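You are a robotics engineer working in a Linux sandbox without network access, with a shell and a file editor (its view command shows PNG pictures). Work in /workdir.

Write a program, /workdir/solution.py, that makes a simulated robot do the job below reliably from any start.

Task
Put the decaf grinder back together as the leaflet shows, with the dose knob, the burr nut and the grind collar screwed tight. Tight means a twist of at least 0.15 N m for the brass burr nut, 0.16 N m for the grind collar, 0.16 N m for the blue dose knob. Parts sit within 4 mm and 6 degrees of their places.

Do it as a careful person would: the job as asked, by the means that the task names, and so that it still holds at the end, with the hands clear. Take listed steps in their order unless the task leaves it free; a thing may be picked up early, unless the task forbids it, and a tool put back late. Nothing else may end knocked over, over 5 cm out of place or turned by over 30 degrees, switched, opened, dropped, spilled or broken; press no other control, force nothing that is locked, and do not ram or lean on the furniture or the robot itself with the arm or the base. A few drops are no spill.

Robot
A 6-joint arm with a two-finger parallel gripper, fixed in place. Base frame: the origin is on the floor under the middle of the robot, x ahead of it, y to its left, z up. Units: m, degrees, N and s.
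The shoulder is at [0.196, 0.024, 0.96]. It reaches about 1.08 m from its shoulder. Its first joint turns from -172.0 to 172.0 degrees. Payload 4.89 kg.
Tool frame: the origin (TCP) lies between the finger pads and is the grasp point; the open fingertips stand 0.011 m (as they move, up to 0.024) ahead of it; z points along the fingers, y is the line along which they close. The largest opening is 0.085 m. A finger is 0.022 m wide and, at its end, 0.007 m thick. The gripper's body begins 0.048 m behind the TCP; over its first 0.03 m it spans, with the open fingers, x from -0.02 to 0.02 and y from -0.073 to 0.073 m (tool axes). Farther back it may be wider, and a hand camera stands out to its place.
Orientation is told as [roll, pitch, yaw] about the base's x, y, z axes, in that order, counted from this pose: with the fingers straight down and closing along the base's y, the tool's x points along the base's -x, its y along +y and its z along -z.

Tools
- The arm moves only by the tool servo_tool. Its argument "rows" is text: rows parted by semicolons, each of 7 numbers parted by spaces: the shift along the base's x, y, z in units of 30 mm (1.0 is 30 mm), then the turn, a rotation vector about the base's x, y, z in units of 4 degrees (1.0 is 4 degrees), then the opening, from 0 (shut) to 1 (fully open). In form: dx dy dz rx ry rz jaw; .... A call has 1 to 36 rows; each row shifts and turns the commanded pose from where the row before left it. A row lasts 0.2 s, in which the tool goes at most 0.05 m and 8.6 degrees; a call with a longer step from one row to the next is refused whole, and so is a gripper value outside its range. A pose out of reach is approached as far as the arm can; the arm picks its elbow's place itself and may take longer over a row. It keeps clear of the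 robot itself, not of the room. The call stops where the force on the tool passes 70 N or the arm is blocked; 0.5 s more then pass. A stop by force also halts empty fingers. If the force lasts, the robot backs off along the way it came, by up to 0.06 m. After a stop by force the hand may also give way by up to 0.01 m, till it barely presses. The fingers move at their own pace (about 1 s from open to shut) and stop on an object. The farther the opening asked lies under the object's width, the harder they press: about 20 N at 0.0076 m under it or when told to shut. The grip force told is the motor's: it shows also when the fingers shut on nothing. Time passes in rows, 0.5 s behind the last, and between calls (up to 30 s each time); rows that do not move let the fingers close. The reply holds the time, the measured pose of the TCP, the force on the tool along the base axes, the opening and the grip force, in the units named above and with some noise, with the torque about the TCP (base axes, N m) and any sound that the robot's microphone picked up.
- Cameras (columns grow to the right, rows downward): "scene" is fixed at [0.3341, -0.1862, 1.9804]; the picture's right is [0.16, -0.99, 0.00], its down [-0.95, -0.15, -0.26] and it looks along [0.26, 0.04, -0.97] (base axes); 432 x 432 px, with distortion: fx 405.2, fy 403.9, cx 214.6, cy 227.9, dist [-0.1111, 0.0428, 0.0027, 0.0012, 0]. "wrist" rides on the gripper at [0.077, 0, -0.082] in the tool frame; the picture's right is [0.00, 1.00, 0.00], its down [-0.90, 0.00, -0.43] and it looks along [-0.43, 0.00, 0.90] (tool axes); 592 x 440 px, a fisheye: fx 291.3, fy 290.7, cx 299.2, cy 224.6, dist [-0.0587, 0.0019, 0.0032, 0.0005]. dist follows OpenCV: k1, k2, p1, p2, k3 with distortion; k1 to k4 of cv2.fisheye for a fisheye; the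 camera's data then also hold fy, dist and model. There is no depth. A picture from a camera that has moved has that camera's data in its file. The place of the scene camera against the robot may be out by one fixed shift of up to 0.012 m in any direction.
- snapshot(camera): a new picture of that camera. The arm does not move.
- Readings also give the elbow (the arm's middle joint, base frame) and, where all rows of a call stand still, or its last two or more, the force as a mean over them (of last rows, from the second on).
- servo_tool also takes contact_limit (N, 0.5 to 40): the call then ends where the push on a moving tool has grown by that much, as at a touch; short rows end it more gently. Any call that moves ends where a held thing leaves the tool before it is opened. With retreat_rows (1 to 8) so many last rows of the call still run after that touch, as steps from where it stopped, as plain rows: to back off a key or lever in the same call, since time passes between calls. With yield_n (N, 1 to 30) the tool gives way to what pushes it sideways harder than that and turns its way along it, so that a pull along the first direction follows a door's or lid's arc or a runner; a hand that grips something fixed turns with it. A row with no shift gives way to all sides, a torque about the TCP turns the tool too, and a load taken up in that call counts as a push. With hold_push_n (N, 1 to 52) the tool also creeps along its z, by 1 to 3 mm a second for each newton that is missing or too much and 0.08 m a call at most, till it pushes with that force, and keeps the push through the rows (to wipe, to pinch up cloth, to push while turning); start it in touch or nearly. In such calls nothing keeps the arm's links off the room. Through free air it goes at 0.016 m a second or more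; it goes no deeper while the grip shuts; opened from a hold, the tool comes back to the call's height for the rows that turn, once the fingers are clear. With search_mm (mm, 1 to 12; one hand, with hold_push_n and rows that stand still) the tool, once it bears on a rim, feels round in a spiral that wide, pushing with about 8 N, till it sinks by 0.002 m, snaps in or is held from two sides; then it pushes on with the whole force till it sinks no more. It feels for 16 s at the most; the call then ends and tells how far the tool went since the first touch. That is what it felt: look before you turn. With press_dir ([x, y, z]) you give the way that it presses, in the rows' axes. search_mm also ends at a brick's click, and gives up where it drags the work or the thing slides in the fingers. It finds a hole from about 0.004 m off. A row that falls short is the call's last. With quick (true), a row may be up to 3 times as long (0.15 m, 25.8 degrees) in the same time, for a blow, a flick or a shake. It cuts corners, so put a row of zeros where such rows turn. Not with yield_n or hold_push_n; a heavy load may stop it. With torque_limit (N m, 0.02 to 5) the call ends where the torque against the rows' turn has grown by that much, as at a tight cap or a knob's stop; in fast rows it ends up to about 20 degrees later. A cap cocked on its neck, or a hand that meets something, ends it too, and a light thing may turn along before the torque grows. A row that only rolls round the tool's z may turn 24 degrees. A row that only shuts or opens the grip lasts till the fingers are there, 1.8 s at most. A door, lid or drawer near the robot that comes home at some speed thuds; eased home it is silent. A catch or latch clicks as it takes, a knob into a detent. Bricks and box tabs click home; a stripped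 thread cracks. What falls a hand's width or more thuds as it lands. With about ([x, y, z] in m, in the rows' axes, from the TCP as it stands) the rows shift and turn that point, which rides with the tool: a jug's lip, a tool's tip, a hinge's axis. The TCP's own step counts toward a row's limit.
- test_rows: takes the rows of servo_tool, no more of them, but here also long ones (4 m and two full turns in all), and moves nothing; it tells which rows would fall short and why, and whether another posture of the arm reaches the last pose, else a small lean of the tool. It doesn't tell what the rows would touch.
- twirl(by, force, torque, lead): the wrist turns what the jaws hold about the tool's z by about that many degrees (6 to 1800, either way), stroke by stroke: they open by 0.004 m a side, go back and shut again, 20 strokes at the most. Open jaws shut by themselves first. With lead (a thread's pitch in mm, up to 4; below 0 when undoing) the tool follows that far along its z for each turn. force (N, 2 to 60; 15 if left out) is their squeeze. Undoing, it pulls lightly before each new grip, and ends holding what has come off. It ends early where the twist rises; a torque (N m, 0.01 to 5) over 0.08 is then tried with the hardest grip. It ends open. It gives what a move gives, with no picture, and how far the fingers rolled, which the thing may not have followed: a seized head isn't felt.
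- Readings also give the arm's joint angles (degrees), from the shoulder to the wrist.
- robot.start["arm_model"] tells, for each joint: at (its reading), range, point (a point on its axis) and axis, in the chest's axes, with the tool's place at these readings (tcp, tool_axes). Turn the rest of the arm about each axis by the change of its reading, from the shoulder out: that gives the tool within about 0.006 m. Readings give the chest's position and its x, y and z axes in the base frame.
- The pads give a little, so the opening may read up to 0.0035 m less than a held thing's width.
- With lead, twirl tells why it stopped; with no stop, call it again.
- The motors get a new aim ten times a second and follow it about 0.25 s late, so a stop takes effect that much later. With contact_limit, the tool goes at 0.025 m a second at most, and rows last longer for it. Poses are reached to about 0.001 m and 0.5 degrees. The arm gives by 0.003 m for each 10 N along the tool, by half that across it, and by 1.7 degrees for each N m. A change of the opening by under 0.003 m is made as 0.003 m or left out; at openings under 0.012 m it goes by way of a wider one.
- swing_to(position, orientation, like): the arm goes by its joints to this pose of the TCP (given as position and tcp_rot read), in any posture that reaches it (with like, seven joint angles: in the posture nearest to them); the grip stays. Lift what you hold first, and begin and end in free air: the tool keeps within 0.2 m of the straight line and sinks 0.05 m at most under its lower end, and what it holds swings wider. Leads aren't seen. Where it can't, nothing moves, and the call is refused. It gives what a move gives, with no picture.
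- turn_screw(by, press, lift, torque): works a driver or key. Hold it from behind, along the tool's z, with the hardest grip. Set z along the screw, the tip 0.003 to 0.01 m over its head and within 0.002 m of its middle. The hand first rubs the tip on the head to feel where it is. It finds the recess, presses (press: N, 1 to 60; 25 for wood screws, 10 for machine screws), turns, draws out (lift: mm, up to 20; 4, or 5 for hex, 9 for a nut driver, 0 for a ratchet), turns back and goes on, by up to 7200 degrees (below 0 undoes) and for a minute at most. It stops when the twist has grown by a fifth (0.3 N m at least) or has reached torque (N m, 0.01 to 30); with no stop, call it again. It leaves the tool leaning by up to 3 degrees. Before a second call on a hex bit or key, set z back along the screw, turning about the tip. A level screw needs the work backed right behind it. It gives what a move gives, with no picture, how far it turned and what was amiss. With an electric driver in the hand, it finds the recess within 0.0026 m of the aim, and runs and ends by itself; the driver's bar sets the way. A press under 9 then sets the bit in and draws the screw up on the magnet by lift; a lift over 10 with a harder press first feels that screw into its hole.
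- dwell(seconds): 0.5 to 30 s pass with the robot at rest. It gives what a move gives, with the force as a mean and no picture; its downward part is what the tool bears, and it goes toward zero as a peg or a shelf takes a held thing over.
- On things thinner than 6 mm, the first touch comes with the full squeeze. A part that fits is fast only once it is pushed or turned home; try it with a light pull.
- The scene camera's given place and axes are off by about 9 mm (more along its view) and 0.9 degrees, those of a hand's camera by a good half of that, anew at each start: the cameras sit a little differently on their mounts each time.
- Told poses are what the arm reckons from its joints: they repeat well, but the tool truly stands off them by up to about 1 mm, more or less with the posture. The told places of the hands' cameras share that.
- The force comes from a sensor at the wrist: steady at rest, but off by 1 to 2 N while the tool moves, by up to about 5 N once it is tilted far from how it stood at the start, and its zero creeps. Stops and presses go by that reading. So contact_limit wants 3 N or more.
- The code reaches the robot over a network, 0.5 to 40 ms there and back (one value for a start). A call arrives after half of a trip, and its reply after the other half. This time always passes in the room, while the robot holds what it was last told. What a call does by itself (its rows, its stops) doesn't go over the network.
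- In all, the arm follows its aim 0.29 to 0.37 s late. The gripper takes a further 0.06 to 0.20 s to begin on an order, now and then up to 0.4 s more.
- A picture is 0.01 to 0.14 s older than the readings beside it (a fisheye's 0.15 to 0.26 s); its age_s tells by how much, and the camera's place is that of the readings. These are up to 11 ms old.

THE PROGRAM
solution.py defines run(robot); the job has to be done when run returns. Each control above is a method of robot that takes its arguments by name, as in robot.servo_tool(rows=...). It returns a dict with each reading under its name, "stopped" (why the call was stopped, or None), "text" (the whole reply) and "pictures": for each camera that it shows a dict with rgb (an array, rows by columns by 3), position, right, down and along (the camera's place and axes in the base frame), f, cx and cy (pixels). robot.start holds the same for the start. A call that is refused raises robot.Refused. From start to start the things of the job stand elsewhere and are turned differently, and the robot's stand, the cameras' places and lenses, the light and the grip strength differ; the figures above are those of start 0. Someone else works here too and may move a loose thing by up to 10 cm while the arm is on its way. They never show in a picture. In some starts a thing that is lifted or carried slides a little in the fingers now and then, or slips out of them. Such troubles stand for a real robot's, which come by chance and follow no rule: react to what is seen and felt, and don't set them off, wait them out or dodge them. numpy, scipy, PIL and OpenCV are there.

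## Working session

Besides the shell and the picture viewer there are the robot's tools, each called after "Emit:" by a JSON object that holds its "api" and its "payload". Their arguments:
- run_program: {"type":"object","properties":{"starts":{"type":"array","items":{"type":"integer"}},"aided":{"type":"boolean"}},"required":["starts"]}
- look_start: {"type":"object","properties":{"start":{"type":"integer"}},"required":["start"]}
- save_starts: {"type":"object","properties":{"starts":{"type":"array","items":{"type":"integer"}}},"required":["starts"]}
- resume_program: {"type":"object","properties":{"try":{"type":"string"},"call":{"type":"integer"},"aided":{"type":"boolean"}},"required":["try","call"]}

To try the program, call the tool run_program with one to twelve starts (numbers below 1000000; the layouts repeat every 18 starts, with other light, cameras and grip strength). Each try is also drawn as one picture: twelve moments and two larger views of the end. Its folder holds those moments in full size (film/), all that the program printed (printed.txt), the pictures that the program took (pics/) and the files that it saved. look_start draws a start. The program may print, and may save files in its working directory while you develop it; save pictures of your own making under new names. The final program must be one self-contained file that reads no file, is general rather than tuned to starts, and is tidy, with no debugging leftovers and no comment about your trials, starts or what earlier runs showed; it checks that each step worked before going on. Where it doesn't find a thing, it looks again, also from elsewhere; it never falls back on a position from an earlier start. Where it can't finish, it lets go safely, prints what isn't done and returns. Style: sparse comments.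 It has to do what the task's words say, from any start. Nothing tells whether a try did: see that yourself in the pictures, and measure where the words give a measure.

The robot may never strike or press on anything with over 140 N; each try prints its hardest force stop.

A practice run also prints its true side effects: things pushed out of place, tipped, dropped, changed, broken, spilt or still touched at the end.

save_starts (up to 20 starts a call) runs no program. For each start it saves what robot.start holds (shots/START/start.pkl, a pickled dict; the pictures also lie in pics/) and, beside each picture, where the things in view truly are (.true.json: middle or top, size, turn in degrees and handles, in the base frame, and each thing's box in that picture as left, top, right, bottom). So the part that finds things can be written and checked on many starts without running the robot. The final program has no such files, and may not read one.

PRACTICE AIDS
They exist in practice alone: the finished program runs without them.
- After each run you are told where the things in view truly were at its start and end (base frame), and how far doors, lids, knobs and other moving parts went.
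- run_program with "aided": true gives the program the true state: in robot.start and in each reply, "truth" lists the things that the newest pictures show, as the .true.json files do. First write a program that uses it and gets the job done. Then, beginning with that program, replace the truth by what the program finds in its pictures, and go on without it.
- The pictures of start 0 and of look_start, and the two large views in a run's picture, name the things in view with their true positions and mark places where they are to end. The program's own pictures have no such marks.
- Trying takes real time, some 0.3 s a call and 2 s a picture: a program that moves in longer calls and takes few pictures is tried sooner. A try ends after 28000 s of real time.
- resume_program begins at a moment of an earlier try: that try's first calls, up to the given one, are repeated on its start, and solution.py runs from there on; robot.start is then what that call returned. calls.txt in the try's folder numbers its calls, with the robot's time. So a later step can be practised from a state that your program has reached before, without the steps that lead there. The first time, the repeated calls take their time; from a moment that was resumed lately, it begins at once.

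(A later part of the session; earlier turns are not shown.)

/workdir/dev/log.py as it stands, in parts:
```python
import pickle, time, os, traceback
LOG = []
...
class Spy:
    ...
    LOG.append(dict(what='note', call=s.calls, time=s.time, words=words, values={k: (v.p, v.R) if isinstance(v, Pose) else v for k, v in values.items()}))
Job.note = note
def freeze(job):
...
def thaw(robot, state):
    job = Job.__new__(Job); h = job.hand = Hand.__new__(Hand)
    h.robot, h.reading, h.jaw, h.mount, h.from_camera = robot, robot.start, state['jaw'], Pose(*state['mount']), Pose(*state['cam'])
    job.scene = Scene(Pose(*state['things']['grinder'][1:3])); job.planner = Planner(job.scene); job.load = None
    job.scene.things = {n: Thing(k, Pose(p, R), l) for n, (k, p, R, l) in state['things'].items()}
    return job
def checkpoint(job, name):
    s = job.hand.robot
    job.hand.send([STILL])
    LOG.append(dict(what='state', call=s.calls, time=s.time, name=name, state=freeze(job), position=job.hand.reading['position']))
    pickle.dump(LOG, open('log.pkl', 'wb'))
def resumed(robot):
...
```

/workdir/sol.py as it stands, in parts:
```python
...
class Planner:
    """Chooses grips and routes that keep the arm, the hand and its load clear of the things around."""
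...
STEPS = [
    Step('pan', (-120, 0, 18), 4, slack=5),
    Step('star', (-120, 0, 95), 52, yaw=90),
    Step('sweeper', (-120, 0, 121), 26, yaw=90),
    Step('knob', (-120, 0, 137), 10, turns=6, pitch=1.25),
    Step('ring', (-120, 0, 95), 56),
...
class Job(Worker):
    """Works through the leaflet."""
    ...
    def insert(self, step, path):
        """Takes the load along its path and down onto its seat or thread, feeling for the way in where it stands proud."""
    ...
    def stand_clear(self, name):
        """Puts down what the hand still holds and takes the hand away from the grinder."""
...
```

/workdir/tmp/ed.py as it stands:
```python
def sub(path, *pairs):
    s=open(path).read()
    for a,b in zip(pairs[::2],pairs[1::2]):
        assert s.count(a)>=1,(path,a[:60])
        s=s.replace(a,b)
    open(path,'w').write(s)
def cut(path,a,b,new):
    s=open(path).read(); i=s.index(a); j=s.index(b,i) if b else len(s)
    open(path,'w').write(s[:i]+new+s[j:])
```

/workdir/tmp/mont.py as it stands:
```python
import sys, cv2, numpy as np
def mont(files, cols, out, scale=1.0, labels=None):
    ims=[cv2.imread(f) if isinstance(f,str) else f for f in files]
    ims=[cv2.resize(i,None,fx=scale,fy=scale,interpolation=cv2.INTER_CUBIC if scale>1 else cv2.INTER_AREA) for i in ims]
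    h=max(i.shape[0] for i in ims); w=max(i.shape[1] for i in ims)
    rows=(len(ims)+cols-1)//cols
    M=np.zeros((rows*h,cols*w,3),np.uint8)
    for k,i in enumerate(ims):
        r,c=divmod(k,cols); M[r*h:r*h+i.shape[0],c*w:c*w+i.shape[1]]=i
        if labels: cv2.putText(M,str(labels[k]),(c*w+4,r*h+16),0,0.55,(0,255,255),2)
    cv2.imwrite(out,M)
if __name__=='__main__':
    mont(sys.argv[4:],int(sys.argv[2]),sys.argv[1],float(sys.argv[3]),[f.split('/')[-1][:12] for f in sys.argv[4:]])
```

```bash
cd /workdir && python3 - <<'E'
import sys; sys.path.insert(0,'tmp')
from ed import *
sub('dev/log.py','Job.note = note','Worker.note = note',
"job.planner = Planner(job.scene); job.load = None","job.planner = Planner(job.scene); job.load = None; job.grip_gap = 0.0")
s=open('dev/log.py').read()
s+='''_fit = Job.fit
def fit(self, step):
    checkpoint(self, step.name)
    return _fit(self, step)
Job.fit = fit
_run = run
def run(robot):
    global Job, STEPS
    state = resumed(robot); spy = Spy(robot, state['call'] if state else 0); t0 = time.process_time()
    try:
        if state:
            job = thaw(spy, state['state']); left = STEPS[[s.name for s in STEPS].index(state['name']):]
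            try:
                while left:
                    job.fit(left[0]); left.pop(0)
                print('The grinder is assembled.')
            except (GiveUp, Trouble, robot.Refused) as reason:
                print('Stopped:', reason, left[0].name)
            job.stand_clear(left[0].name if left else None)
        else:
            _run(spy)
    except Exception:
        traceback.print_exc(file=sys.stdout)
    finally:
        pickle.dump(LOG, open('log.pkl', 'wb'))
        print('time', spy.time, 'calls', spy.calls, 'cpu', round(time.process_time() - t0))
'''
s=s.replace('import pickle, time, os, traceback','import pickle, time, os, sys, traceback')
open('dev/log.py','w').write(s)
E
python3 build.py dev/log.py && python3 -c "import solution" && cat src/20_shapes.py src/30_view.py src/40_grinder.py
```

```text
class Solid:
    def hull(self):
        return np.vstack([points for points, _ in self.edges(UP, 2 * MM)])


class Round(Solid):
    """A cylinder or cone about a vertical axis, with an optional bore; given in mm."""

    def __init__(self, z0, z1, r, top=None, bore=0.0, wall=None, at=(0, 0), tone=None):
        self.z0, self.z1, self.tone = z0 * MM, z1 * MM, tone
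        self.at = vec(*at) * MM
        self.outer = np.array([r, r if top is None else top]) * MM
        self.inner = np.full(2, bore * MM) if wall is None else self.outer - wall * MM

    def distance(self, P):
        r, z = np.hypot(P[..., 0] - self.at[0], P[..., 1] - self.at[1]), P[..., 2]
        t = np.clip((z - self.z0) / (self.z1 - self.z0), 0, 1)
        side = r - self.outer[0] - t * (self.outer[1] - self.outer[0])
        if self.inner.any():
            side = np.maximum(side, self.inner[0] + t * (self.inner[1] - self.inner[0]) - r)
        return signed_length(side, np.maximum(self.z0 - z, z - self.z1))

    def ring(self, r, z, step):
        a = np.linspace(0, 2 * np.pi, int(np.clip(2 * np.pi * r / step, 12, 72)), endpoint=False)
        out = np.c_[np.cos(a), np.sin(a), 0 * a]
        return self.at + z * UP + r * out, np.cross(UP, out)

    def edges(self, eye, step):
        found = [self.ring(r, z, step) for radii in (self.outer, self.inner)
                 for r, z in zip(radii, (self.z0, self.z1)) if r > 0]
        d = eye - self.at
        r_eye = self.outer[0] + (d[2] - self.z0) / (self.z1 - self.z0) * (self.outer[1] - self.outer[0])
        cosine = r_eye / max(math.hypot(d[0], d[1]), 1e-9)
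        if abs(cosine) < 1:
            for side in (-1, 1):
                out = toward(heading(d) + side * math.degrees(math.acos(cosine)))
                found.append(segment(self.at + out * self.outer[0] + self.z0 * UP,
                                     self.at + out * self.outer[1] + self.z1 * UP, step))
        return found

    def skin(self, step):
        n = max(1, int((self.z1 - self.z0) / step))
        rings = [(self.outer[0] + t * (self.outer[1] - self.outer[0]), self.z0 + t * (self.z1 - self.z0))
                 for t in (np.arange(n) + 0.5) / n]
        for k, z in enumerate((self.z0, self.z1)):
            n = max(1, int((self.outer[k] - self.inner[k]) / step))
            rings += [(self.inner[k] + t * (self.outer[k] - self.inner[k]), z) for t in (np.arange(n) + 0.5) / n]
        return np.vstack([self.ring(r, z, step)[0] for r, z in rings])


class Block(Solid):
    """A box, turned by yaw about the vertical axis; given in mm."""

    def __init__(self, xs, ys, zs, yaw=0.0, tone=None):
        self.span = np.sort(np.array([xs, ys, zs], float), axis=1) * MM
        self.R, self.tone = spin(UP, yaw), tone

    def distance(self, P):
        Q = abs(P @ self.R - self.span.mean(1)) - np.ptp(self.span, axis=1) / 2
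        return signed_length(signed_length(Q[..., 0], Q[..., 1]), Q[..., 2])

    def edges(self, eye, step):
        found = []
        for k in range(3):
            for i, j in ((0, 0), (0, 1), (1, 0), (1, 1)):
                ends = np.zeros((2, 3))
                ends[:, k] = self.span[k]
                ends[:, k - 1], ends[:, k - 2] = self.span[k - 1, i], self.span[k - 2, j]
                found.append(segment(*ends @ self.R.T, step))
        return found

    def skin(self, step):
        counts = np.maximum(1, np.ptp(self.span, axis=1) // step).astype(int)
        inner = [lo + (np.arange(n) + 0.5) / n * (hi - lo) for (lo, hi), n in zip(self.span, counts)]
        faces = [np.stack(np.meshgrid(*inner[:k], self.span[k], *inner[k + 1:]), -1).reshape(-1, 3) for k in range(3)]
        return np.vstack(faces) @ self.R.T


def signed_length(a, b):
    return np.where((a > 0) & (b > 0), np.sqrt(a * a + b * b), np.maximum(a, b))


def segment(a, b, step):
    n = max(1, int(norm(b - a) / step))
    return a + ((np.arange(n) + 0.5) / n)[:, None] * (b - a), np.tile(unit(b - a), (n, 1))


class Shape:
    """A union of rounds and blocks."""

    def __init__(self, *solids, step=2.5, clear=False):
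        self.solids, self.step, self.clear = solids, step * MM, clear
        skins = [s.skin(self.step) for s in solids]
        self.skin = np.vstack(skins)
        self.tones = np.concatenate([[s.tone or ''] * len(k) for s, k in zip(solids, skins)])
        self.corners = np.vstack([p for s in solids for p, _ in s.edges(UP, self.step)])
        self.middle = (self.corners.min(0) + self.corners.max(0)) / 2
        self.radius = np.linalg.norm(self.corners - self.middle, axis=1).max()
        self.height = self.corners[:, 2].max()
        self.seen = {}

    def distance(self, P):
        return functools.reduce(np.minimum, (s.distance(P) for s in self.solids))

    def hides(self, P, eye, margin=-0.1 * MM):
        if self.clear:
            return np.zeros(len(P), bool)
        rays = eye - P
        rays /= np.linalg.norm(rays, axis=1, keepdims=True)
        steps = np.geomspace(0.8 * MM, 2 * self.radius, 36)
        return (self.distance(np.float32(P[:, None] + steps[:, None] * rays[:, None])) < margin).any(1)

    def outline(self, eye):
        """Points and directions of the edges that show from eye."""
        P, T = map(np.vstack, zip(*[e for s in self.solids for e in s.edges(eye, self.step)]))
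        shown = ~self.hides(P, eye)
        return P[shown], T[shown]

    def from_above(self, up):
        """Some of the level edges, and some points of each tone, that show from the direction up."""
        key = tuple(np.round(up, 3))
        if key not in self.seen:
            P, T = self.outline(3 * up)
            level = thinned(np.flatnonzero(abs(T @ up) < 0.7), 80)
            shown = ~self.hides(self.skin, 3 * up)
            self.seen[key] = P[level], T[level], {tone: thinned(self.skin[shown & (self.tones == tone)], 24)
                                                  for tone in sorted(set(self.tones) - {''})}
        return self.seen[key]


@functools.cache
def finger_shape(gap_mm):
    """The gripper's fingers and links in the tool frame."""
    half, tip = gap_mm / 2, tip_reach(gap_mm * MM) / MM
    solids = [Block((-20, 20), (-40, 40), (-100, -62))]
    for s in (-1, 1):
        solids += [Block((-11, 11), (s * half, s * (half + 7)), (tip - 38, tip - 0.7)),
                   Block((-7.5, 7.5), (s * (half + 7), s * (half + 12)), (tip - 43, tip - 9)),
                   Block((-13, 13), (s * half, s * (half + 31)), (tip - 60, tip - 43)),
                   Block((-19, 19), (s * min(half, 12 + 0.3 * half), s * min(half + 44, 73)), (-85, tip - 60))]
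    return Shape(*solids, step=5)


@functools.cache
def hand_balls(gap_mm):
    """Centres and radii of balls that cover the hand with its camera, in the tool frame."""
    fingers = finger_shape(gap_mm)
    points = np.vstack([fingers.corners, fingers.skin[fingers.skin[:, 2] > -20 * MM]])
    balls = np.array([(85, 0, -93, 25), (60, 0, -105, 25), (-50, 0, -95, 27), (0, 0, -100, 42), (0, 0, -130, 45)]) * MM
    return np.vstack([points, balls[:, :3]]), np.r_[np.zeros(len(points)), balls[:, 3]]


def pad_edges(gap):
    """The edges of the finger pads that the camera sees against the background, in the tool frame."""
    half, tip = gap / MM / 2, tip_reach(gap) / MM
    ends = [((-11, half + 0.3, tip - 34), (-11, half + 0.3, tip - 5)), ((-7, half, tip), (7, half, tip)),
            ((10, half + 1, tip - 1.8), (10, half + 6, tip - 1.8)), ((11, half + 6.8, tip - 34), (11, half + 6.8, tip - 3))]
    lines = [segment(vec(*a) * (MM, s * MM, MM), vec(*b) * (MM, s * MM, MM), 1.5 * MM) for a, b in ends for s in (-1, 1)]
    return tuple(map(np.vstack, zip(*lines)))


# The grinder's frame lies on the table under the tower; x points from the doser to the tower.
DOSER = vec(-120, 0) * MM
BOSS = vec(0, -69) * MM
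POSTS = [toward(a) * 44 * MM for a in (0, 120, 240)]
GRINDER = Shape(
    Block((-170, 143.5), (-74, 74), (6, 15)),
    Block((55, 128), (-40, 40), (15, 45)),
    Block((-80, -50), (-22, 22), (72, 92)),
    Block((-69.5, -52), (-13.5, 13.5), (128, 150.5)),
    Block((-168, -66), (-50, -46), (15, 19)),
    Block((-168, -66), (46, 50), (15, 19)),
    *[Block((-150, -45), (s * 27, s * 33), (53.5, 59)) for s in (-1, 1)],
    Round(15, 168, 56),
    Round(168, 171, 53.4),
    Round(171, 187.5, 53.4, bore=35.1),
    Round(171, 207, 3.5),
    Round(146, 172, 9, bore=3.6, at=(0, -69)),
    Round(84.5, 95, 47, at=(-120, 0)),
    Round(95, 108.3, 42.2, bore=40.2, at=(-120, 0)),
    Round(95, 147, 3.7, at=(-120, 0)),
    *[Round(187.5, 210.5, 2, at=p[:2] / MM) for p in POSTS], step=4)
LEAFLET_ROOM = Shape(*[Block((135 + 0.33 * z, 350), (60, 640), (z, z + 46)) for z in range(0, 275, 46)], step=60)
def told_camera(picture):
    u, _, vt = np.linalg.svd(np.array([picture[k] for k in ('right', 'down', 'along')], float).T)
    return Pose(picture['position'], u @ vt)


class View:
    """A picture of the hand's fisheye camera.

    Its masks mark the pixels within the lens's rim (frame), those clear of the hand as well (free),
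    and those that no known thing covers either (open).
    """

    def __init__(self, picture, tool, gap, mount):
        self.rgb, self.tool, self.gap = picture['rgb'], tool, gap
        self.told = told_camera(picture)
        self.camera = self.told * mount
        self.focal = np.array([picture['f'], picture.get('fy', picture['f'])])
        self.centre = np.array([picture['cx'], picture['cy']])
        self.dist = picture['dist']
        self.soft = cv2.GaussianBlur(np.sqrt(self.rgb.astype(np.float32) / 255), (0, 0), 0.8)
        self.white = np.percentile(self.soft, 85, axis=(0, 1)).astype(np.float32)
        self.cache = {}
        rows, cols = self.rgb.shape[:2]
        v, u = np.mgrid[:rows, :cols]
        self.frame = np.uint8((np.hypot(u - self.centre[0], v - self.centre[1]) < cols / 2 - 12) & (v > 2) & (v < rows - 3))
        hand = self.paint(finger_shape(round(gap / MM)).solids, tool)
        self.free = self.open = self.frame * (1 - cv2.dilate(hand, np.ones((5, 5), np.uint8)))

    def lens(self, Q):
        x, y, z = Q[..., 0], Q[..., 1], Q[..., 2]
        r = np.hypot(x, y) + 1e-12
        t = np.minimum(np.arctan2(r, z), 1.7)
        k, s = self.dist, t * t
        g = t * (1 + s * (k[0] + s * (k[1] + s * (k[2] + s * k[3])))) / r
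        return np.stack([x * g, y * g], -1) * self.focal + self.centre

    def project(self, P):
        return self.lens((P - self.camera.p) @ self.camera.R)

    def shows(self, P):
        return sample(self.open, self.project(P), cv2.INTER_NEAREST) > 0

    def rays(self, uv):
        q = (np.asarray(uv, float) - self.centre) / self.focal
        d = np.linalg.norm(q, axis=-1, keepdims=True) + 1e-12
        k, t = self.dist, d
        for _ in range(8):
            s = t * t
            t = d / (1 + s * (k[0] + s * (k[1] + s * (k[2] + s * k[3]))))
        return np.concatenate([q * np.sin(t) / d, np.cos(t)], -1) @ self.camera.R.T

    def at_height(self, uv, z):
        d = self.rays(uv)
        return self.camera.p + d * ((z - self.camera.p[2]) / np.minimum(d[..., 2:], -1e-3))

    def paint(self, solids, pose, mask=None):
        """The pixels that some solids cover."""
        mask = np.zeros(self.rgb.shape[:2], np.uint8) if mask is None else mask
        for solid in solids:
            uv = self.project(pose(solid.hull))
            cv2.fillConvexPoly(mask, cv2.convexHull(np.round(uv * 8).astype(np.int32)), 1, shift=3)
        return mask

    def find_white(self, table):
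        """Takes the colour of the table top, given as points on it, for white."""
        uv = self.project(table[np.argsort(np.linalg.norm(table - self.camera.p, axis=1))[:len(table) // 3]])
        shown = sample(self.free, uv, cv2.INTER_NEAREST) > 0
        if shown.sum() > 20:
            self.white = np.percentile(sample(self.soft, uv[shown]), 75, axis=0).astype(np.float32)

    def tone(self, name):
        """How much each pixel looks like the named material, from 0 to 1."""
        if name not in self.cache:
            c = np.maximum(self.soft / self.white, 0.02)
            bright, red, blue = c.max(2), np.log(c[..., 0] / c[..., 1]), np.log(c[..., 2] / c[..., 1])
            self.cache[name] = {
                'dark': lambda: ramp(bright, 0.8, 0.6),
                'red': lambda: ramp(red + blue, 0.05, 0.17) * ramp(red, 0.08, 0.18),
                'blue': lambda: ramp(blue - red, 0.1, 0.25) * ramp(blue, 0.03, 0.12),
                'green': lambda: ramp(red, -0.03, -0.1) * ramp(blue, -0.02, -0.09),
                'brass': lambda: ramp(blue, -0.08, -0.2) * ramp(red, -0.08, -0.02) * ramp(bright, 0.4, 0.55),
                'amber': lambda: ramp(red - blue, 0.08, 0.2) * ramp(bright, 0.4, 0.55),
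                'wood': lambda: ramp(red - blue, 0.04, 0.1) * ramp(bright, 0.55, 0.7),
                'coil': lambda: ramp(busyness(c), 0.004, 0.024),
            }[name]()
        return self.cache[name]

    @property
    def grain(self):
        if 'grain' not in self.cache:
            self.cache['grain'] = np.dstack(edge_directions(self.soft))
        return self.cache['grain']

    def trace(self, uv, across, reach):
        """How far along `across` the strongest edge lies from each point, and its strength."""
        s = np.arange(-reach - 0.75, reach + 0.76, 0.25)
        line = uv[:, None] + s[:, None] * across[:, None]
        along = across[:, None, ::-1] * (1, -1)
        profile = sum(sample(self.soft, line + k * along, cv2.INTER_CUBIC) for k in (-1, 0, 1)) / 3
        slope = np.linalg.norm(profile[:, 4:] - profile[:, :-4], axis=2)
        peak = slope[:, 1:-1] * ((slope[:, 1:-1] >= slope[:, 2:]) & (slope[:, 1:-1] >= slope[:, :-2]))
        s = s[3:-3]
        best = (peak * (1 - 0.5 * (s / (reach + 0.5)) ** 2)).argmax(1)
        return s[best], peak[np.arange(len(uv)), best]


def ramp(value, zero, one):
    return np.clip((value - zero) / (one - zero), 0, 1)


def gradient_products(image):
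    gx, gy = (cv2.Sobel(image, cv2.CV_32F, k, 1 - k, scale=1 / 8) for k in (1, 0))
    return [cv2.transform(a * b, np.full((1, 3), 1 / 3)) for a, b in ((gx, gx), (gy, gy), (gx, gy))]


def edge_directions(image, faint=0.008):
    """Cosine and sine of twice the gradient's angle, fading where the image is flat."""
    xx, yy, xy = gradient_products(image)
    energy = xx + yy + faint ** 2
    return (xx - yy) / energy, 2 * xy / energy


def busyness(image):
    """Large where the image changes in all directions at once, as on a coil; small along plain edges."""
    xx, yy, xy = (cv2.GaussianBlur(k, (0, 0), 1.5) for k in gradient_products(image))
    return np.sqrt(np.maximum(xx + yy - np.hypot(xx - yy, 2 * xy), 0) / 2)


def doubled(n):
    return np.stack([n[:, 0] ** 2 - n[:, 1] ** 2, 2 * n[:, 0] * n[:, 1]], 1)


def sample(image, uv, how=cv2.INTER_LINEAR):
    shape = uv.shape[:-1]
    flat = uv.reshape(-1, 2).astype(np.float32)
    padded = np.zeros((len(flat) // 1024 + 1, 1024, 2), np.float32)
    padded.reshape(-1, 2)[:len(flat)] = flat
    out = cv2.remap(image, padded, None, how)
    return out.reshape((-1,) + image.shape[2:])[:len(flat)].reshape(shape + image.shape[2:])


def across_edges(project, P, T):
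    uv = project(P)
    t = project(P + T * 1e-4) - uv
    t /= np.linalg.norm(t, axis=-1, keepdims=True) + 1e-12
    return uv, t[..., ::-1] * (1, -1)


def fit_edges(targets, x, spread, reaches):
    """Moves model edges onto picture edges.

    Each target is (view, place, outline): place(x) is the model's pose in the camera's frame, and
    outline(eye) gives its edges. spread is how far each unknown may be expected from its first value.
    Returns the unknowns and the share of edge points that were matched.
    """
    x0, spread = np.array(x, float), np.array(spread, float)
    x, share = x0.copy(), 0.0
    for reach in reaches:
        matches, total = [], 0
        for view, place, outline, masked in targets:
            pose = place(x)
            P, T = outline(pose.inv().p)
            uv, across = across_edges(lambda Q: view.lens(pose(Q)), P, T)
            if masked is not None:
                shown = sample(masked, uv, cv2.INTER_NEAREST) > 0
                P, uv, across = P[shown], uv[shown], across[shown]
            if len(P):
                shift, strength = view.trace(uv, across, reach)
                good = strength > 0.012
                total += len(P)
                matches.append((view, place, P[good], (uv + shift[:, None] * across)[good], across[good],
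                                np.minimum(strength[good] / 0.04, 1)))
        if sum(len(m[2]) for m in matches) < 8:
            return x, 0.0

        def misses(y):
            return np.concatenate([((v.lens(place(y)(P)) - hit) * across).sum(1)
                                   for v, place, P, hit, across, _ in matches])

        trust = np.concatenate([m[5] for m in matches])
        r = misses(x)
        J = np.stack([(misses(x + d * 0.01) - r) / 0.01 for d in np.diag(spread)], 1)
        step = np.zeros(len(x))
        for width in np.geomspace(reach / 2, max(reach / 5, 0.4), 5):
            w = trust / (1 + ((r + J @ step) / width) ** 2)
            step = -np.linalg.solve(J.T @ (J * w[:, None]) + np.eye(len(x)), J.T @ (w * r) + (x - x0) / spread)
        x = x + step * spread
        share = float((abs(r + J @ step) < 0.8).sum() / total)
    return x, share
def find_grinder(view, table):
    """The rough pose of the teal base plate, from its outline on the table; None if it is not seen."""
    cell = 5 * MM
    x, y = np.meshgrid(np.arange(0.1, 1.3, cell), np.arange(-1.0, 1.0, cell))
    uv = view.project(np.stack([x, y, 0 * x + table + 15 * MM], -1))
    rgb = sample(view.soft, uv) ** 2
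    seen = sample(view.free, uv, cv2.INTER_NEAREST) > 0
    white = np.percentile(rgb[seen], 85, axis=0)
    r, g, b = np.moveaxis(rgb / white, -1, 0)
    teal = (seen & (g > 1.15 * r + 0.01) & (b > 1.3 * r + 0.01) & (b > g) & (r < 0.5)).astype(np.float32)
    teal = np.maximum(teal, np.float32(0.6) * (seen & (r < 0.3) & (g > 0.95 * r)))
    light = (seen & (np.minimum(r, g) > 0.45)).astype(np.float32)
    u, v = np.meshgrid(*[np.arange(-44, 45) * cell] * 2)
    best = (0.0, None, None)
    for yaw in range(-90, 90, 3):
        c, s, _ = toward(yaw)
        out = np.maximum(abs(u * c + v * s) - 155 * MM, abs(v * c - u * s) - 72 * MM)
        rim, around = (out < 0) & (out > -25 * MM), (out > 3 * MM) & (out < 25 * MM)
        score = (cv2.filter2D(teal - 0.5 * light, -1, rim / rim.sum())
                 + cv2.filter2D(0.5 * light - teal, -1, around / around.sum()))
        k = np.unravel_index(score.argmax(), score.shape)
        if score[k] > best[0]:
            best = (score[k], vec(x[k], y[k], table), yaw)
    if best[0] < 0.55:
        return None

    def edge_share(pose):
        target = (view, lambda q: view.camera.inv() * pose.moved(vec(*q)), GRINDER.outline, view.free)
        return fit_edges([target], (0, 0), (5 * MM, 5 * MM), (4, 2, 1.5))[1]

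    return max((Pose(best[1] + toward(yaw) * 15 * MM, spin(UP, yaw)) for yaw in (best[2], best[2] + 180)),
               key=edge_share)


def calibrate(views, grinder):
    """The grinder's pose and the camera's error on its mount, from views of the grinder and the finger pads."""
    def mount(x):
        return Pose(x[4:7], cv2.Rodrigues(x[7:])[0])

    def pose(x):
        return Pose(grinder.p + x[:3], spin(UP, x[3]) @ grinder.R)

    targets = []
    for v in views:
        targets += [(v, lambda q, v=v: (v.told * mount(q)).inv() * pose(q), GRINDER.outline, v.free),
                    (v, lambda q, v=v: (v.told * mount(q)).inv() * v.tool, lambda eye, v=v: pad_edges(v.gap), None)]
    spread = [8 * MM, 8 * MM, 5 * MM, 3] + [6 * MM] * 3 + [0.01] * 3
    x, share = fit_edges(targets, np.zeros(10), spread, (16, 14, 12, 10, 8, 6, 4, 3, 2, 1.5, 1.5))
    return pose(x), mount(x), share
```

Emit:
{"api": "run_program", "payload": {"starts": [0,6,8,9,1,12,3,10], "aided": true}}

```text
start 0: the program ran to its end; ended at 1083 s after 387 calls; force stops 0; side effects: none; picture: runs/010_start0/film.png
truly, at the start (base frame, m): grounds pan middle [0.502, -0.411, 0.753], turned -2.0 degrees; dosing star middle [0.613, -0.283, 0.753], turned -106.0 degrees; green sweeper middle [0.493, -0.237, 0.748], turned 130.0 degrees; clear doser ring middle [0.617, -0.423, 0.771], turned -84.0 degrees; silver doser lid middle [0.519, -0.56, 0.755], turned -52.0 degrees; lower burr middle [0.658, 0.08, 0.753], turned -67.0 degrees; upper burr carrier middle [0.778, 0.064, 0.767], turned 78.0 degrees; red stop pin middle [0.47, 0.085, 0.763], turned -45.0 degrees; bean hopper middle [0.856, -0.269, 0.79], turned 113.0 degrees; finger guard middle [0.673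, -0.526, 0.77], turned 46.0 degrees; black hopper lid middle [0.823, -0.445, 0.755], turned -113.0 degrees; blue dose knob middle [0.6, 0.29, 0.747], turned -34.0 degrees; brass burr nut middle [0.708, 0.332, 0.747], turned -49.0 degrees; grind collar middle [0.744, 0.222, 0.769], turned -24.0 degrees
truly, at the end (base frame, m): grounds pan middle [0.59, -0.1, 0.771], turned -90.0 degrees; clear doser ring middle [0.6, -0.1, 0.866], turned -54.0 degrees; silver doser lid middle [0.6, -0.1, 0.906], turned -22.0 degrees; red stop pin middle [0.72, -0.169, 0.913], turned -119.0 degrees; bean hopper middle [0.72, -0.099, 1.014], turned 122.0 degrees; black hopper lid middle [0.72, -0.1, 1.073], turned -99.0 degrees; grind collar middle [0.72, -0.1, 0.947], turned -55.0 degrees; decaf grinder body middle [0.707, -0.101, 0.845], turned -90.0 degrees
sweeper: it sits off its place
pin: it slipped out of the fingers
hopper lid: it slipped out of the fingers
The grinder is assembled.
time 1082.8 calls 387 cpu 76

start 6: the program ran to its end; ended at 541 s after 271 calls; force stops 0; side effects: none; picture: runs/010_start6/film.png
truly, at the start (base frame, m): grounds pan middle [0.453, -0.408, 0.753], turned 4.0 degrees; dosing star middle [0.599, -0.191, 0.753], turned -93.0 degrees; green sweeper middle [0.507, -0.266, 0.748], turned -14.0 degrees; clear doser ring middle [0.63, -0.339, 0.771], turned -82.0 degrees; silver doser lid middle [0.592, -0.478, 0.755], turned -48.0 degrees; lower burr middle [0.636, 0.099, 0.753], turned -9.0 degrees; small spring middle [0.447, 0.332, 0.748], turned -36.0 degrees; small spring middle [0.436, 0.088, 0.748], turned -105.0 degrees; small spring middle [0.53, 0.299, 0.748], turned 54.0 degrees; upper burr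 carrier middle [0.756, 0.103, 0.767], turned -83.0 degrees; red stop pin middle [0.424, -0.203, 0.763], turned 105.0 degrees; bean hopper middle [0.836, -0.18, 0.778], turned 103.0 degrees; finger guard middle [0.78, -0.445, 0.77], turned 178.0 degrees; black hopper lid middle [0.88, -0.347, 0.755], turned -3.0 degrees; blue dose knob middle [0.576, 0.168, 0.747], turned 159.0 degrees; brass burr nut middle [0.763, 0.196, 0.747], turned 75.0 degrees
truly, at the end (base frame, m): grounds pan middle [0.541, -0.051, 0.771], turned -90.0 degrees; dosing star middle [0.599, -0.191, 0.753], turned -93.0 degrees; green sweeper middle [0.507, -0.266, 0.748], turned -14.0 degrees; clear doser ring middle [0.63, -0.339, 0.771], turned -82.0 degrees; silver doser lid middle [0.592, -0.478, 0.755], turned -48.0 degrees; lower burr middle [0.636, 0.099, 0.753], turned -9.0 degrees; small spring middle [0.447, 0.332, 0.748], turned -36.0 degrees; small spring middle [0.436, 0.088, 0.748], turned -105.0 degrees; small spring middle [0.53, 0.299, 0.748], turned 54.0 degrees; upper burr carrier middle [0.756, 0.103, 0.767], turned -83.0 degrees; red stop pin middle [0.424, -0.203, 0.763], turned 105.0 degrees; bean hopper middle [0.836, -0.18, 0.778], turned 103.0 degrees; finger guard middle [0.78, -0.445, 0.77], turned 178.0 degrees; black hopper lid middle [0.88, -0.347, 0.755], turned -3.0 degrees; blue dose knob middle [0.576, 0.168, 0.747], turned 159.0 degrees; brass burr nut middle [0.763, 0.196, 0.747], turned 75.0 degrees
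pan: it slipped out of the fingers
pan: it has not stayed on its seat
pan: it does not stay put
pan: it does not stay put
pan: it does not stay put
pan: it does not stay put
pan: it does not stay put
pan: it does not stay put
Stopped: the pan could not be fitted. Not done: pan, star, sweeper, knob, ring, doser lid, burr, nut, spring 1, spring 2, spring 3, carrier, collar, pin, hopper, guard, hopper lid.
time 540.7 calls 271 cpu 130

start 8: the program ran to its end; ended at 1178 s after 459 calls; force stops 0; side effects: none; picture: runs/010_start8/film.png
truly, at the start (base frame, m): grounds pan middle [0.612, -0.306, 0.753], turned -3.0 degrees; dosing star middle [0.704, -0.153, 0.753], turned -67.0 degrees; green sweeper middle [0.59, -0.005, 0.748], turned 46.0 degrees; clear doser ring middle [0.787, -0.303, 0.771], turned -103.0 degrees; silver doser lid middle [0.65, -0.483, 0.755], turned 17.0 degrees; lower burr middle [0.747, 0.134, 0.753], turned -128.0 degrees; upper burr carrier middle [0.876, 0.173, 0.767], turned -65.0 degrees; red stop pin middle [0.647, 0.424, 0.763], turned -105.0 degrees; bean hopper middle [0.933, -0.17, 0.795], turned -115.0 degrees; finger guard middle [0.862, -0.535, 0.77], turned -47.0 degrees; black hopper lid middle [1.055, -0.386, 0.755], turned -104.0 degrees; blue dose knob middle [0.576, 0.062, 0.747], turned -43.0 degrees; brass burr nut middle [0.93, 0.297, 0.747], turned 3.0 degrees; grind collar middle [0.855, 0.424, 0.769], turned -173.0 degrees
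truly, at the end (base frame, m): grounds pan middle [0.69, 0.0, 0.771], turned -90.0 degrees; clear doser ring middle [0.7, -0.001, 0.866], turned -75.0 degrees; silver doser lid middle [0.7, -0.001, 0.906], turned 47.0 degrees; bean hopper middle [0.82, 0.0, 1.014], turned -96.0 degrees; finger guard middle [0.82, 0.0, 1.023], turned -7.0 degrees; black hopper lid middle [1.055, -0.386, 0.755], turned -104.0 degrees; grind collar middle [0.82, 0.0, 0.947], turned 159.0 degrees; decaf grinder body middle [0.806, -0.002, 0.845], turned -90.0 degrees
star: it slipped out of the fingers
star: it slipped out of the fingers
ring: it slipped out of the fingers
nut: it slipped out of the fingers
hopper lid: it is not where it was
hopper lid: it is not where it was
hopper lid: it is not where it was
hopper lid: it is not where it was
hopper lid: it is not where it was
hopper lid: it is not where it was
hopper lid: it is not where it was
hopper lid: it is not where it was
Stopped: the hopper lid could not be fitted. Not done: hopper lid.
time 1178.4 calls 459 cpu 79

start 9: the program ran to its end; ended at 503 s after 286 calls; force stops 0; side effects: none; picture: runs/010_start9/film.png
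truly, at the start (base frame, m): grounds pan middle [0.674, -0.337, 0.753], turned 10.0 degrees; dosing star middle [0.773, -0.196, 0.753], turned -129.0 degrees; green sweeper middle [0.69, -0.195, 0.748], turned -88.0 degrees; clear doser ring middle [0.856, -0.346, 0.771], turned -91.0 degrees; silver doser lid middle [0.719, -0.519, 0.755], turned -165.0 degrees; lower burr middle [0.679, 0.379, 0.753], turned 6.0 degrees; small spring middle [0.637, 0.222, 0.748], turned -117.0 degrees; upper burr carrier middle [0.899, 0.137, 0.767], turned 150.0 degrees; red stop pin middle [0.861, 0.222, 0.763], turned 96.0 degrees; bean hopper middle [0.95, -0.221, 0.795], turned -86.0 degrees; finger guard middle [0.854, -0.491, 0.77], turned 45.0 degrees; black hopper lid middle [1.104, -0.228, 0.755], turned 108.0 degrees; blue dose knob middle [0.803, 0.219, 0.747], turned -66.0 degrees; brass burr nut middle [0.659, -0.007, 0.747], turned 136.0 degrees; grind collar middle [0.892, 0.362, 0.769], turned -17.0 degrees
truly, at the end (base frame, m): grounds pan middle [0.741, -0.05, 0.773], turned -90.0 degrees; dosing star middle [0.773, -0.196, 0.753], turned -129.0 degrees; green sweeper middle [0.69, -0.195, 0.748], turned -88.0 degrees; clear doser ring middle [0.856, -0.346, 0.771], turned -91.0 degrees; silver doser lid middle [0.719, -0.519, 0.755], turned -165.0 degrees; lower burr middle [0.679, 0.379, 0.753], turned 6.0 degrees; small spring middle [0.699, 0.268, 0.748], turned -135.0 degrees; small spring middle [0.637, 0.222, 0.748], turned -117.0 degrees; upper burr carrier middle [0.899, 0.137, 0.767], turned 150.0 degrees; red stop pin middle [0.861, 0.222, 0.763], turned 96.0 degrees; bean hopper middle [0.95, -0.221, 0.795], turned -86.0 degrees; finger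 guard middle [0.854, -0.491, 0.77], turned 45.0 degrees; black hopper lid middle [1.104, -0.228, 0.755], turned 108.0 degrees; blue dose knob middle [0.803, 0.219, 0.747], turned -66.0 degrees; brass burr nut middle [0.659, -0.007, 0.747], turned 136.0 degrees; grind collar middle [0.892, 0.362, 0.769], turned -17.0 degrees
pan: it sits off its place
pan: it does not stay put
pan: it does not stay put
pan: it does not stay put
pan: it does not stay put
pan: it does not stay put
pan: it does not stay put
pan: it does not stay put
Stopped: the pan could not be fitted. Not done: pan, star, sweeper, knob, ring, doser lid, burr, nut, spring 1, spring 2, spring 3, carrier, collar, pin, hopper, guard, hopper lid.
time 503.2 calls 286 cpu 135

start 1: the program ran to its end; ended at 562 s after 285 calls; force stops 0; side effects: none; picture: runs/010_start1/film.png
truly, at the start (base frame, m): grounds pan middle [0.16, -0.585, 0.753], turned -40.0 degrees; dosing star middle [0.346, -0.602, 0.753], turned -141.0 degrees; green sweeper middle [0.269, -0.673, 0.748], turned 78.0 degrees; clear doser ring middle [0.266, -0.909, 0.771], turned -54.0 degrees; silver doser lid middle [0.054, -0.747, 0.755], turned -75.0 degrees; lower burr middle [0.657, -0.151, 0.753], turned -40.0 degrees; small spring middle [0.369, -0.309, 0.748], turned 132.0 degrees; small spring middle [0.314, -0.415, 0.748], turned -99.0 degrees; upper burr carrier middle [0.659, -0.412, 0.767], turned -47.0 degrees; red stop pin middle [0.611, -0.219, 0.771], turned -13.0 degrees; bean hopper middle [0.441, -0.669, 0.795], turned -134.0 degrees; finger guard middle [0.147, -0.807, 0.77], turned -55.0 degrees; black hopper lid middle [0.447, -0.871, 0.755], turned -115.0 degrees; blue dose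 knob middle [0.607, -0.338, 0.747], turned 167.0 degrees; brass burr nut middle [0.484, -0.179, 0.747], turned -86.0 degrees; grind collar middle [0.803, -0.294, 0.769], turned -59.0 degrees
truly, at the end (base frame, m): grounds pan middle [0.418, -0.419, 0.771], turned -135.0 degrees; dosing star middle [0.346, -0.602, 0.753], turned -141.0 degrees; green sweeper middle [0.269, -0.673, 0.748], turned 78.0 degrees; clear doser ring middle [0.266, -0.909, 0.771], turned -54.0 degrees; silver doser lid middle [0.054, -0.747, 0.755], turned -75.0 degrees; lower burr middle [0.657, -0.151, 0.753], turned -40.0 degrees; small spring middle [0.369, -0.309, 0.748], turned 132.0 degrees; small spring middle [0.519, -0.215, 0.748], turned 93.0 degrees; upper burr carrier middle [0.659, -0.412, 0.767], turned -47.0 degrees; red stop pin middle [0.611, -0.219, 0.771], turned -13.0 degrees; bean hopper middle [0.441, -0.669, 0.795], turned -134.0 degrees; finger guard middle [0.147, -0.807, 0.77], turned -55.0 degrees; black hopper lid middle [0.447, -0.871, 0.755], turned -115.0 degrees; blue dose knob middle [0.607, -0.338, 0.747], turned 167.0 degrees; brass burr nut middle [0.484, -0.179, 0.747], turned -86.0 degrees; grind collar middle [0.803, -0.294, 0.769], turned -59.0 degrees
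pan: it sits off its place
pan: it does not stay put
pan: it does not stay put
pan: it does not stay put
pan: it does not stay put
pan: it does not stay put
pan: it does not stay put
pan: it does not stay put
Stopped: the pan could not be fitted. Not done: pan, star, sweeper, knob, ring, doser lid, burr, nut, spring 1, spring 2, spring 3, carrier, collar, pin, hopper, guard, hopper lid.
time 561.8 calls 285 cpu 136

start 12: the program ran to its end; ended at 361 s after 225 calls; force stops 0; side effects: none; picture: runs/010_start12/film.png
truly, at the start (base frame, m): grounds pan middle [0.274, -0.443, 0.753], turned -47.0 degrees; dosing star middle [0.504, -0.427, 0.753], turned -134.0 degrees; green sweeper middle [0.363, -0.358, 0.748], turned -34.0 degrees; clear doser ring middle [0.379, -0.505, 0.771], turned -142.0 degrees; silver doser lid middle [0.289, -0.641, 0.755], turned 60.0 degrees; lower burr middle [0.517, -0.178, 0.753], turned -123.0 degrees; upper burr carrier middle [0.745, -0.25, 0.767], turned -123.0 degrees; red stop pin middle [0.48, -0.36, 0.763], turned 87.0 degrees; bean hopper middle [0.741, -0.585, 0.79], turned 136.0 degrees; finger guard middle [0.417, -0.809, 0.77], turned 166.0 degrees; black hopper lid middle [0.489, -0.676, 0.755], turned -156.0 degrees; blue dose knob middle [0.802, 0.011, 0.747], turned 59.0 degrees; brass burr nut middle [0.696, -0.183, 0.747], turned 89.0 degrees; grind collar middle [0.88, -0.133, 0.769], turned 75.0 degrees
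truly, at the end (base frame, m): grounds pan middle [0.558, -0.275, 0.771], turned -135.0 degrees; dosing star middle [0.566, -0.282, 0.848], turned -135.0 degrees; green sweeper middle [0.566, -0.283, 0.869], turned 45.0 degrees; clear doser ring middle [0.379, -0.505, 0.771], turned -142.0 degrees; silver doser lid middle [0.289, -0.641, 0.755], turned 60.0 degrees; lower burr middle [0.517, -0.178, 0.753], turned -123.0 degrees; small spring middle [0.751, -0.001, 0.748], turned 0.0 degrees; small spring middle [0.578, -0.088, 0.748], turned 143.0 degrees; small spring middle [0.947, 0.017, 0.748], turned 156.0 degrees; upper burr carrier middle [0.745, -0.25, 0.767], turned -123.0 degrees; red stop pin middle [0.48, -0.36, 0.763], turned 87.0 degrees; bean hopper middle [0.741, -0.585, 0.79], turned 136.0 degrees; finger guard middle [0.417, -0.809, 0.77], turned 166.0 degrees; black hopper lid middle [0.489, -0.676, 0.755], turned -156.0 degrees; blue dose knob middle [0.617, -0.16, 0.769], turned 33.0 degrees; brass burr nut middle [0.696, -0.183, 0.747], turned 89.0 degrees
knob: it slipped out of the fingers
Stopped: the knob was not found. Not done: knob, ring, doser lid, burr, nut, spring 1, spring 2, spring 3, carrier, collar, pin, hopper, guard, hopper lid.
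time 360.6 calls 225 cpu 89

start 3: the program ran to its end; ended at 505 s after 209 calls; force stops 0; side effects: none; picture: runs/010_start3/film.png
truly, at the start (base frame, m): grounds pan middle [0.587, -0.339, 0.753], turned 0.0 degrees; dosing star middle [0.645, -0.21, 0.753], turned -84.0 degrees; green sweeper middle [0.571, -0.215, 0.748], turned -99.0 degrees; clear doser ring middle [0.815, -0.538, 0.771], turned -104.0 degrees; silver doser lid middle [0.59, -0.487, 0.755], turned 155.0 degrees; lower burr middle [0.517, -0.038, 0.753], turned 22.0 degrees; upper burr carrier middle [0.848, 0.111, 0.767], turned -73.0 degrees; red stop pin middle [0.549, 0.175, 0.763], turned -114.0 degrees; bean hopper middle [0.814, -0.231, 0.795], turned -86.0 degrees; finger guard middle [0.713, -0.379, 0.77], turned 146.0 degrees; black hopper lid middle [0.946, -0.362, 0.755], turned 89.0 degrees; blue dose knob middle [0.537, 0.309, 0.747], turned -68.0 degrees; brass burr nut middle [0.724, 0.143, 0.747], turned 21.0 degrees; grind collar middle [0.823, 0.249, 0.769], turned -96.0 degrees; decaf grinder body middle [0.757, -0.052, 0.845], turned -90.0 degrees
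truly, at the end (base frame, m): grounds pan middle [0.64, -0.05, 0.771], turned -90.0 degrees; clear doser ring middle [0.65, -0.049, 0.866], turned -73.0 degrees; silver doser lid middle [0.65, -0.048, 0.906], turned -175.0 degrees; lower burr middle [0.517, -0.038, 0.753], turned 22.0 degrees; small spring middle [0.583, 0.173, 0.756], turned 16.0 degrees; small spring middle [0.728, 0.211, 0.748], turned -77.0 degrees; upper burr carrier middle [0.848, 0.111, 0.767], turned -73.0 degrees; red stop pin middle [0.549, 0.175, 0.763], turned -114.0 degrees; bean hopper middle [0.814, -0.231, 0.795], turned -86.0 degrees; finger guard middle [0.713, -0.379, 0.77], turned 146.0 degrees; black hopper lid middle [0.946, -0.362, 0.755], turned 89.0 degrees; brass burr nut middle [0.724, 0.143, 0.747], turned 21.0 degrees; grind collar middle [0.823, 0.249, 0.769], turned -96.0 degrees; decaf grinder body middle [0.757, -0.051, 0.845], turned -90.0 degrees
star: it slipped out of the fingers
burr: it is not where it was
burr: it is not where it was
burr: it is not where it was
burr: it is not where it was
burr: it is not where it was
burr: it is not where it was
burr: it is not where it was
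burr: it is not where it was
Stopped: the burr could not be fitted. Not done: burr, nut, spring 1, spring 2, spring 3, carrier, collar, pin, hopper, guard, hopper lid.
time 504.7 calls 209 cpu 59

start 10: the program ran to its end; ended at 1141 s after 403 calls; force stops 0; side effects: none; picture: runs/010_start10/film.png
truly, at the start (base frame, m): grounds pan middle [0.52, -0.276, 0.753], turned -155.0 degrees; dosing star middle [0.666, -0.144, 0.753], turned -87.0 degrees; green sweeper middle [0.58, -0.15, 0.748], turned 62.0 degrees; clear doser ring middle [0.682, -0.263, 0.771], turned -14.0 degrees; silver doser lid middle [0.647, -0.444, 0.755], turned 105.0 degrees; lower burr middle [0.703, 0.183, 0.753], turned 16.0 degrees; upper burr carrier middle [0.849, 0.169, 0.767], turned -89.0 degrees; red stop pin middle [0.544, 0.115, 0.763], turned -4.0 degrees; bean hopper middle [0.937, -0.105, 0.778], turned 37.0 degrees; finger guard middle [0.816, -0.362, 0.77], turned -53.0 degrees; black hopper lid middle [0.941, -0.329, 0.755], turned -71.0 degrees; blue dose knob middle [0.535, 0.192, 0.747], turned -132.0 degrees; brass burr nut middle [0.664, 0.299, 0.747], turned -170.0 degrees; grind collar middle [0.806, 0.321, 0.769], turned 2.0 degrees; peg board middle [0.605, 0.19, 0.751], turned -90.0 degrees
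truly, at the end (base frame, m): grounds pan middle [0.641, 0.0, 0.771], turned -90.0 degrees; clear doser ring middle [0.651, 0.0, 0.866], turned 1.0 degrees; silver doser lid middle [0.651, 0.001, 0.906], turned 135.0 degrees; red stop pin middle [0.77, -0.069, 0.913], turned -80.0 degrees; bean hopper middle [0.77, 0.001, 1.014], turned 48.0 degrees; black hopper lid middle [0.769, 0.0, 1.073], turned -56.0 degrees; grind collar middle [0.77, 0.0, 0.947], turned -26.0 degrees; decaf grinder body middle [0.756, -0.001, 0.845], turned -90.0 degrees
spring 1: it is not where it was
spring 2: it is not where it was
hopper: the fingers missed it
hopper: the fingers missed it
hopper: the fingers missed it
hopper: the fingers missed it
hopper: the fingers missed it
The grinder is assembled.
time 1140.6 calls 403 cpu 77
```

```bash
cd /workdir
python3 tmp/lg.py 010_start9 28 75 | cut -c1-230
```

```text
28 75.7 servo 9 {} [-154, -321, 150] [0, 0, -40] [0.1, -0.1, -0.3] [0.01, 0.01, 0.0] 85.3  
     ('stray', 'ring') {'score': 0.59}
     ('stray', 'star') {'score': 0.56}
     ('stray', 'sweeper') {'score': 0.82}
     ('sight', 'pan') {'score': 0.85, 'pose': [-197.7, -277.1, -0.3], 'old': [-197.2, -277.2, -0.6]}
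30 81.8 servo 24 {} [-183, -352, 66] [0, -22, 100] [0.4, 0.6, 0.3] [-0.07, 0.03, 0.03] 36.0  
     ('sight', 'pan') {'score': 0.71, 'pose': [-197.9, -278.6, -0.2], 'old': [-197.7, -277.1, -0.3]}
32 83.0 servo 2 {} [-185, -355, 67] [0, -22, 100] [0.7, 0.9, -0.2] [-0.09, 0.08, 0.06] 36.0  
33 84.0 servo 2 {} [-184, -353, 66] [0, -22, 100] [0.7, 0.3, 0.1] [-0.01, 0.07, 0.04] 36.0  
34 86.2 servo 8 {'contact_limit': 5} [-186, -341, 36] [0, -22, 100] [0.3, 0.3, 0.9] [-0.06, 0.0, 0.02] 36.0  
35 87.4 servo 1 {} [-186, -341, 36] [0, -22, 100] [-0.1, 0.4, 0.9] [-0.06, -0.05, 0.03] 22.0  
     ('gripped', 'pan') {'pose': [-197.4, -277.8, -0.9], 'old': [-197.4, -278.5, -0.2], 'tool': [-186.2, -340.8, 35.2]}
37 95.5 servo 36 {} [-294, 0, 157] [0, -22, 0] [0.3, -0.3, 0.6] [0.05, 0.15, 0.02] 22.0  
38 97.7 servo 8 {} [-294, 0, 87] [0, -22, 0] [0.8, -0.3, 0.5] [0.04, 0.21, 0.04] 22.0  
     ('hover', 'pan') {'pose': [-230.2, -0.8, 50.3], 'old': [-230.2, -0.8, 50.2]}
40 100.5 servo 10 {} [-183, 0, 65] [0, -22, 0] [0.3, -0.7, 0.0] [0.07, 0.12, 0.05] 22.0  
41 101.6 servo 2 {} [-184, 0, 66] [0, -22, 0] [0.4, -0.5, -0.2] [0.06, 0.13, 0.03] 22.0  
42 102.9 servo 4 {'contact_limit': 4} [-184, 0, 58] [0, -22, 0] [0.3, -0.4, 1.1] [0.02, 0.11, 0.04] 22.0 stopped in row 4: the force on the tool changed by as much a 
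     ('lowered', 'pan') {'height': np.float64(0.0), 'pose': [-119.8, -0.9, 22.3]}
43 104.1 servo 1 {} [-184, 1, 58] [0, -22, 0] [0.0, -0.6, 1.4] [0.08, 0.09, 0.05] 29.9  
44 106.0 servo 6 {} [-203, 1, 105] [0, -22, 0] [0.2, -0.5, 0.7] [0.06, 0.07, 0.03] 29.9  
     ('seen', 'pan') {'score': 0.59, 'pose': [-117.5, 2.3, 18.1], 'old': [-120.0, 0.0, 18.0]}
46 110.6 servo 19 {} [-102, -48, 190] [0, 0, -61] [-0.3, -0.2, 0.3] [0.01, -0.04, -0.01] 29.9  
     ('seen', 'pan') {'score': 0.13, 'pose': [-120.0, 1.1, 18.0], 'old': [-120.0, 0.0, 18.0]}
48 111.8 servo 1 {} [-102, -48, 190] [0, 0, -60] [-0.3, -0.2, 0.3] [0.02, -0.06, -0.01] 36.0  
49 113.6 servo 6 {} [-102, -49, 240] [0, 0, -61] [-0.2, -0.3, -0.4] [0.04, -0.05, -0.01] 36.0  
50 115.2 servo 5 {} [-99, -45, 190] [0, 0, -61] [-0.3, -0.6, 0.0] [0.08, -0.05, 0.02] 36.0  
     ('stray', 'star') {'score': 0.42}
     ('stray', 'nut') {'score': 0.79}
     ('stray', 'sweeper') {'score': 0.71}
     ('stray', 'spring 3') {'score': 0.97}
     ('sight', 'pan') {'score': 0.15, 'pose': [-119.6, 2.4, 18.0], 'old': [-117.5, 2.3, 18.1]}
52 118.3 servo 11 {} [-157, -88, 219] [0, 0, 0] [-0.2, 0.2, 0.4] [-0.02, -0.03, -0.01] 36.0  
54 120.4 servo 7 {} [-16, 2, 260] [0, 0, 0] [0.1, -0.2, -0.1] [0.02, 0.01, 0.0] 36.0  
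56 122.5 servo 7 {} [-157, 92, 221] [0, 0, 0] [0.4, 0.3, 0.2] [-0.03, 0.05, 0.01] 36.0  
     ('search', ['pan']) {'found': {'pan': (0.5661375962015709, array([ 0.75129381, -0.04765728,  0.75730556]), 0.0)}}
58 127.9 servo 11 {} [-100, -45, 190] [0, 0, -60] [-0.3, 0.4, 0.4] [-0.06, -0.05, 0.01] 36.0  
     ('stray', 'star') {'score': 0.42}
     ('stray', 'nut') {'score': 0.79}
     ('stray', 'sweeper') {'score': 0.7}
     ('stray', 'spring 3') {'score': 0.97}
     ('sight', 'pan') {'score': 0.18, 'pose': [-119.6, 2.7, 18.0], 'old': [-118.7, 3.0, 18.0]}
60 131.0 servo 11 {} [-158, -87, 220] [0, 0, 0] [0.0, -0.2, 0.3] [0.03, -0.01, 0.0] 36.0  
62 133.1 servo 7 {} [-19, 3, 260] [0, 0, 0] [0.0, -0.4, -0.1] [0.06, -0.01, 0.01] 36.0  
64 135.2 servo 7 {} [-157, 92, 220] [0, 0, 0] [-0.2, -0.4, 0.2] [0.06, -0.05, 0.01] 36.0  
     ('search', ['pan']) {'found': {'pan': (0.5767733120304949, array([ 0.75105466, -0.04739078,  0.75736502]), 0.0)}}
66 140.8 servo 11 {} [-101, -45, 189] [0, 0, -60] [-0.2, 0.1, 0.3] [-0.01, -0.02, 0.01] 36.0  
     ('stray', 'star') {'score': 0.41}
     ('stray', 'nut') {'score': 0.8}
     ('stray', 'sweeper') {'score': 0.7}
     ('stray', 'spring 3') {'score': 0.96}
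     ('sight', 'pan') {'score': 0.18, 'pose': [-119.3, 2.2, 18.0], 'old': [-118.9, 3.3, 18.1]}
68 144.0 servo 11 {} [-158, -87, 220] [0, 0, 0] [0.7, 0.2, -0.2] [-0.02, 0.09, -0.01] 36.0  
70 146.1 servo 7 {} [-19, 3, 260] [0, 0, 0] [0.2, 0.0, -0.2] [-0.01, 0.0, 0.0] 36.0  
72 148.2 servo 7 {} [-158, 93, 220] [0, 0, 0] [0.2, -0.3, 0.2] [0.05, 0.01, 0.01] 36.0  
     ('search', ['pan']) {'found': {'pan': (0.41801511062946795, array([ 0.75076261, -0.04199035,  0.75728567]), 0.0)}}
74 152.9 servo 6 {} [-66, 4, 230] [0, 0, -14] [0.0, -0.2, -0.2] [0.03, -0.01, 0.0] 36.0  
     ('stray', 'star') {'score': 0.44}
     ('stray', 'nut') {'score': 0.81}
     ('stray', 'sweeper') {'score': 0.69}
     ('stray', 'spring 3') {'score': 0.97}
     ('sight', 'pan') {'score': 0.08, 'pose': [-121.2, 3.4, 18.0], 'old': [-119.2, 8.7, 18.0]}
```

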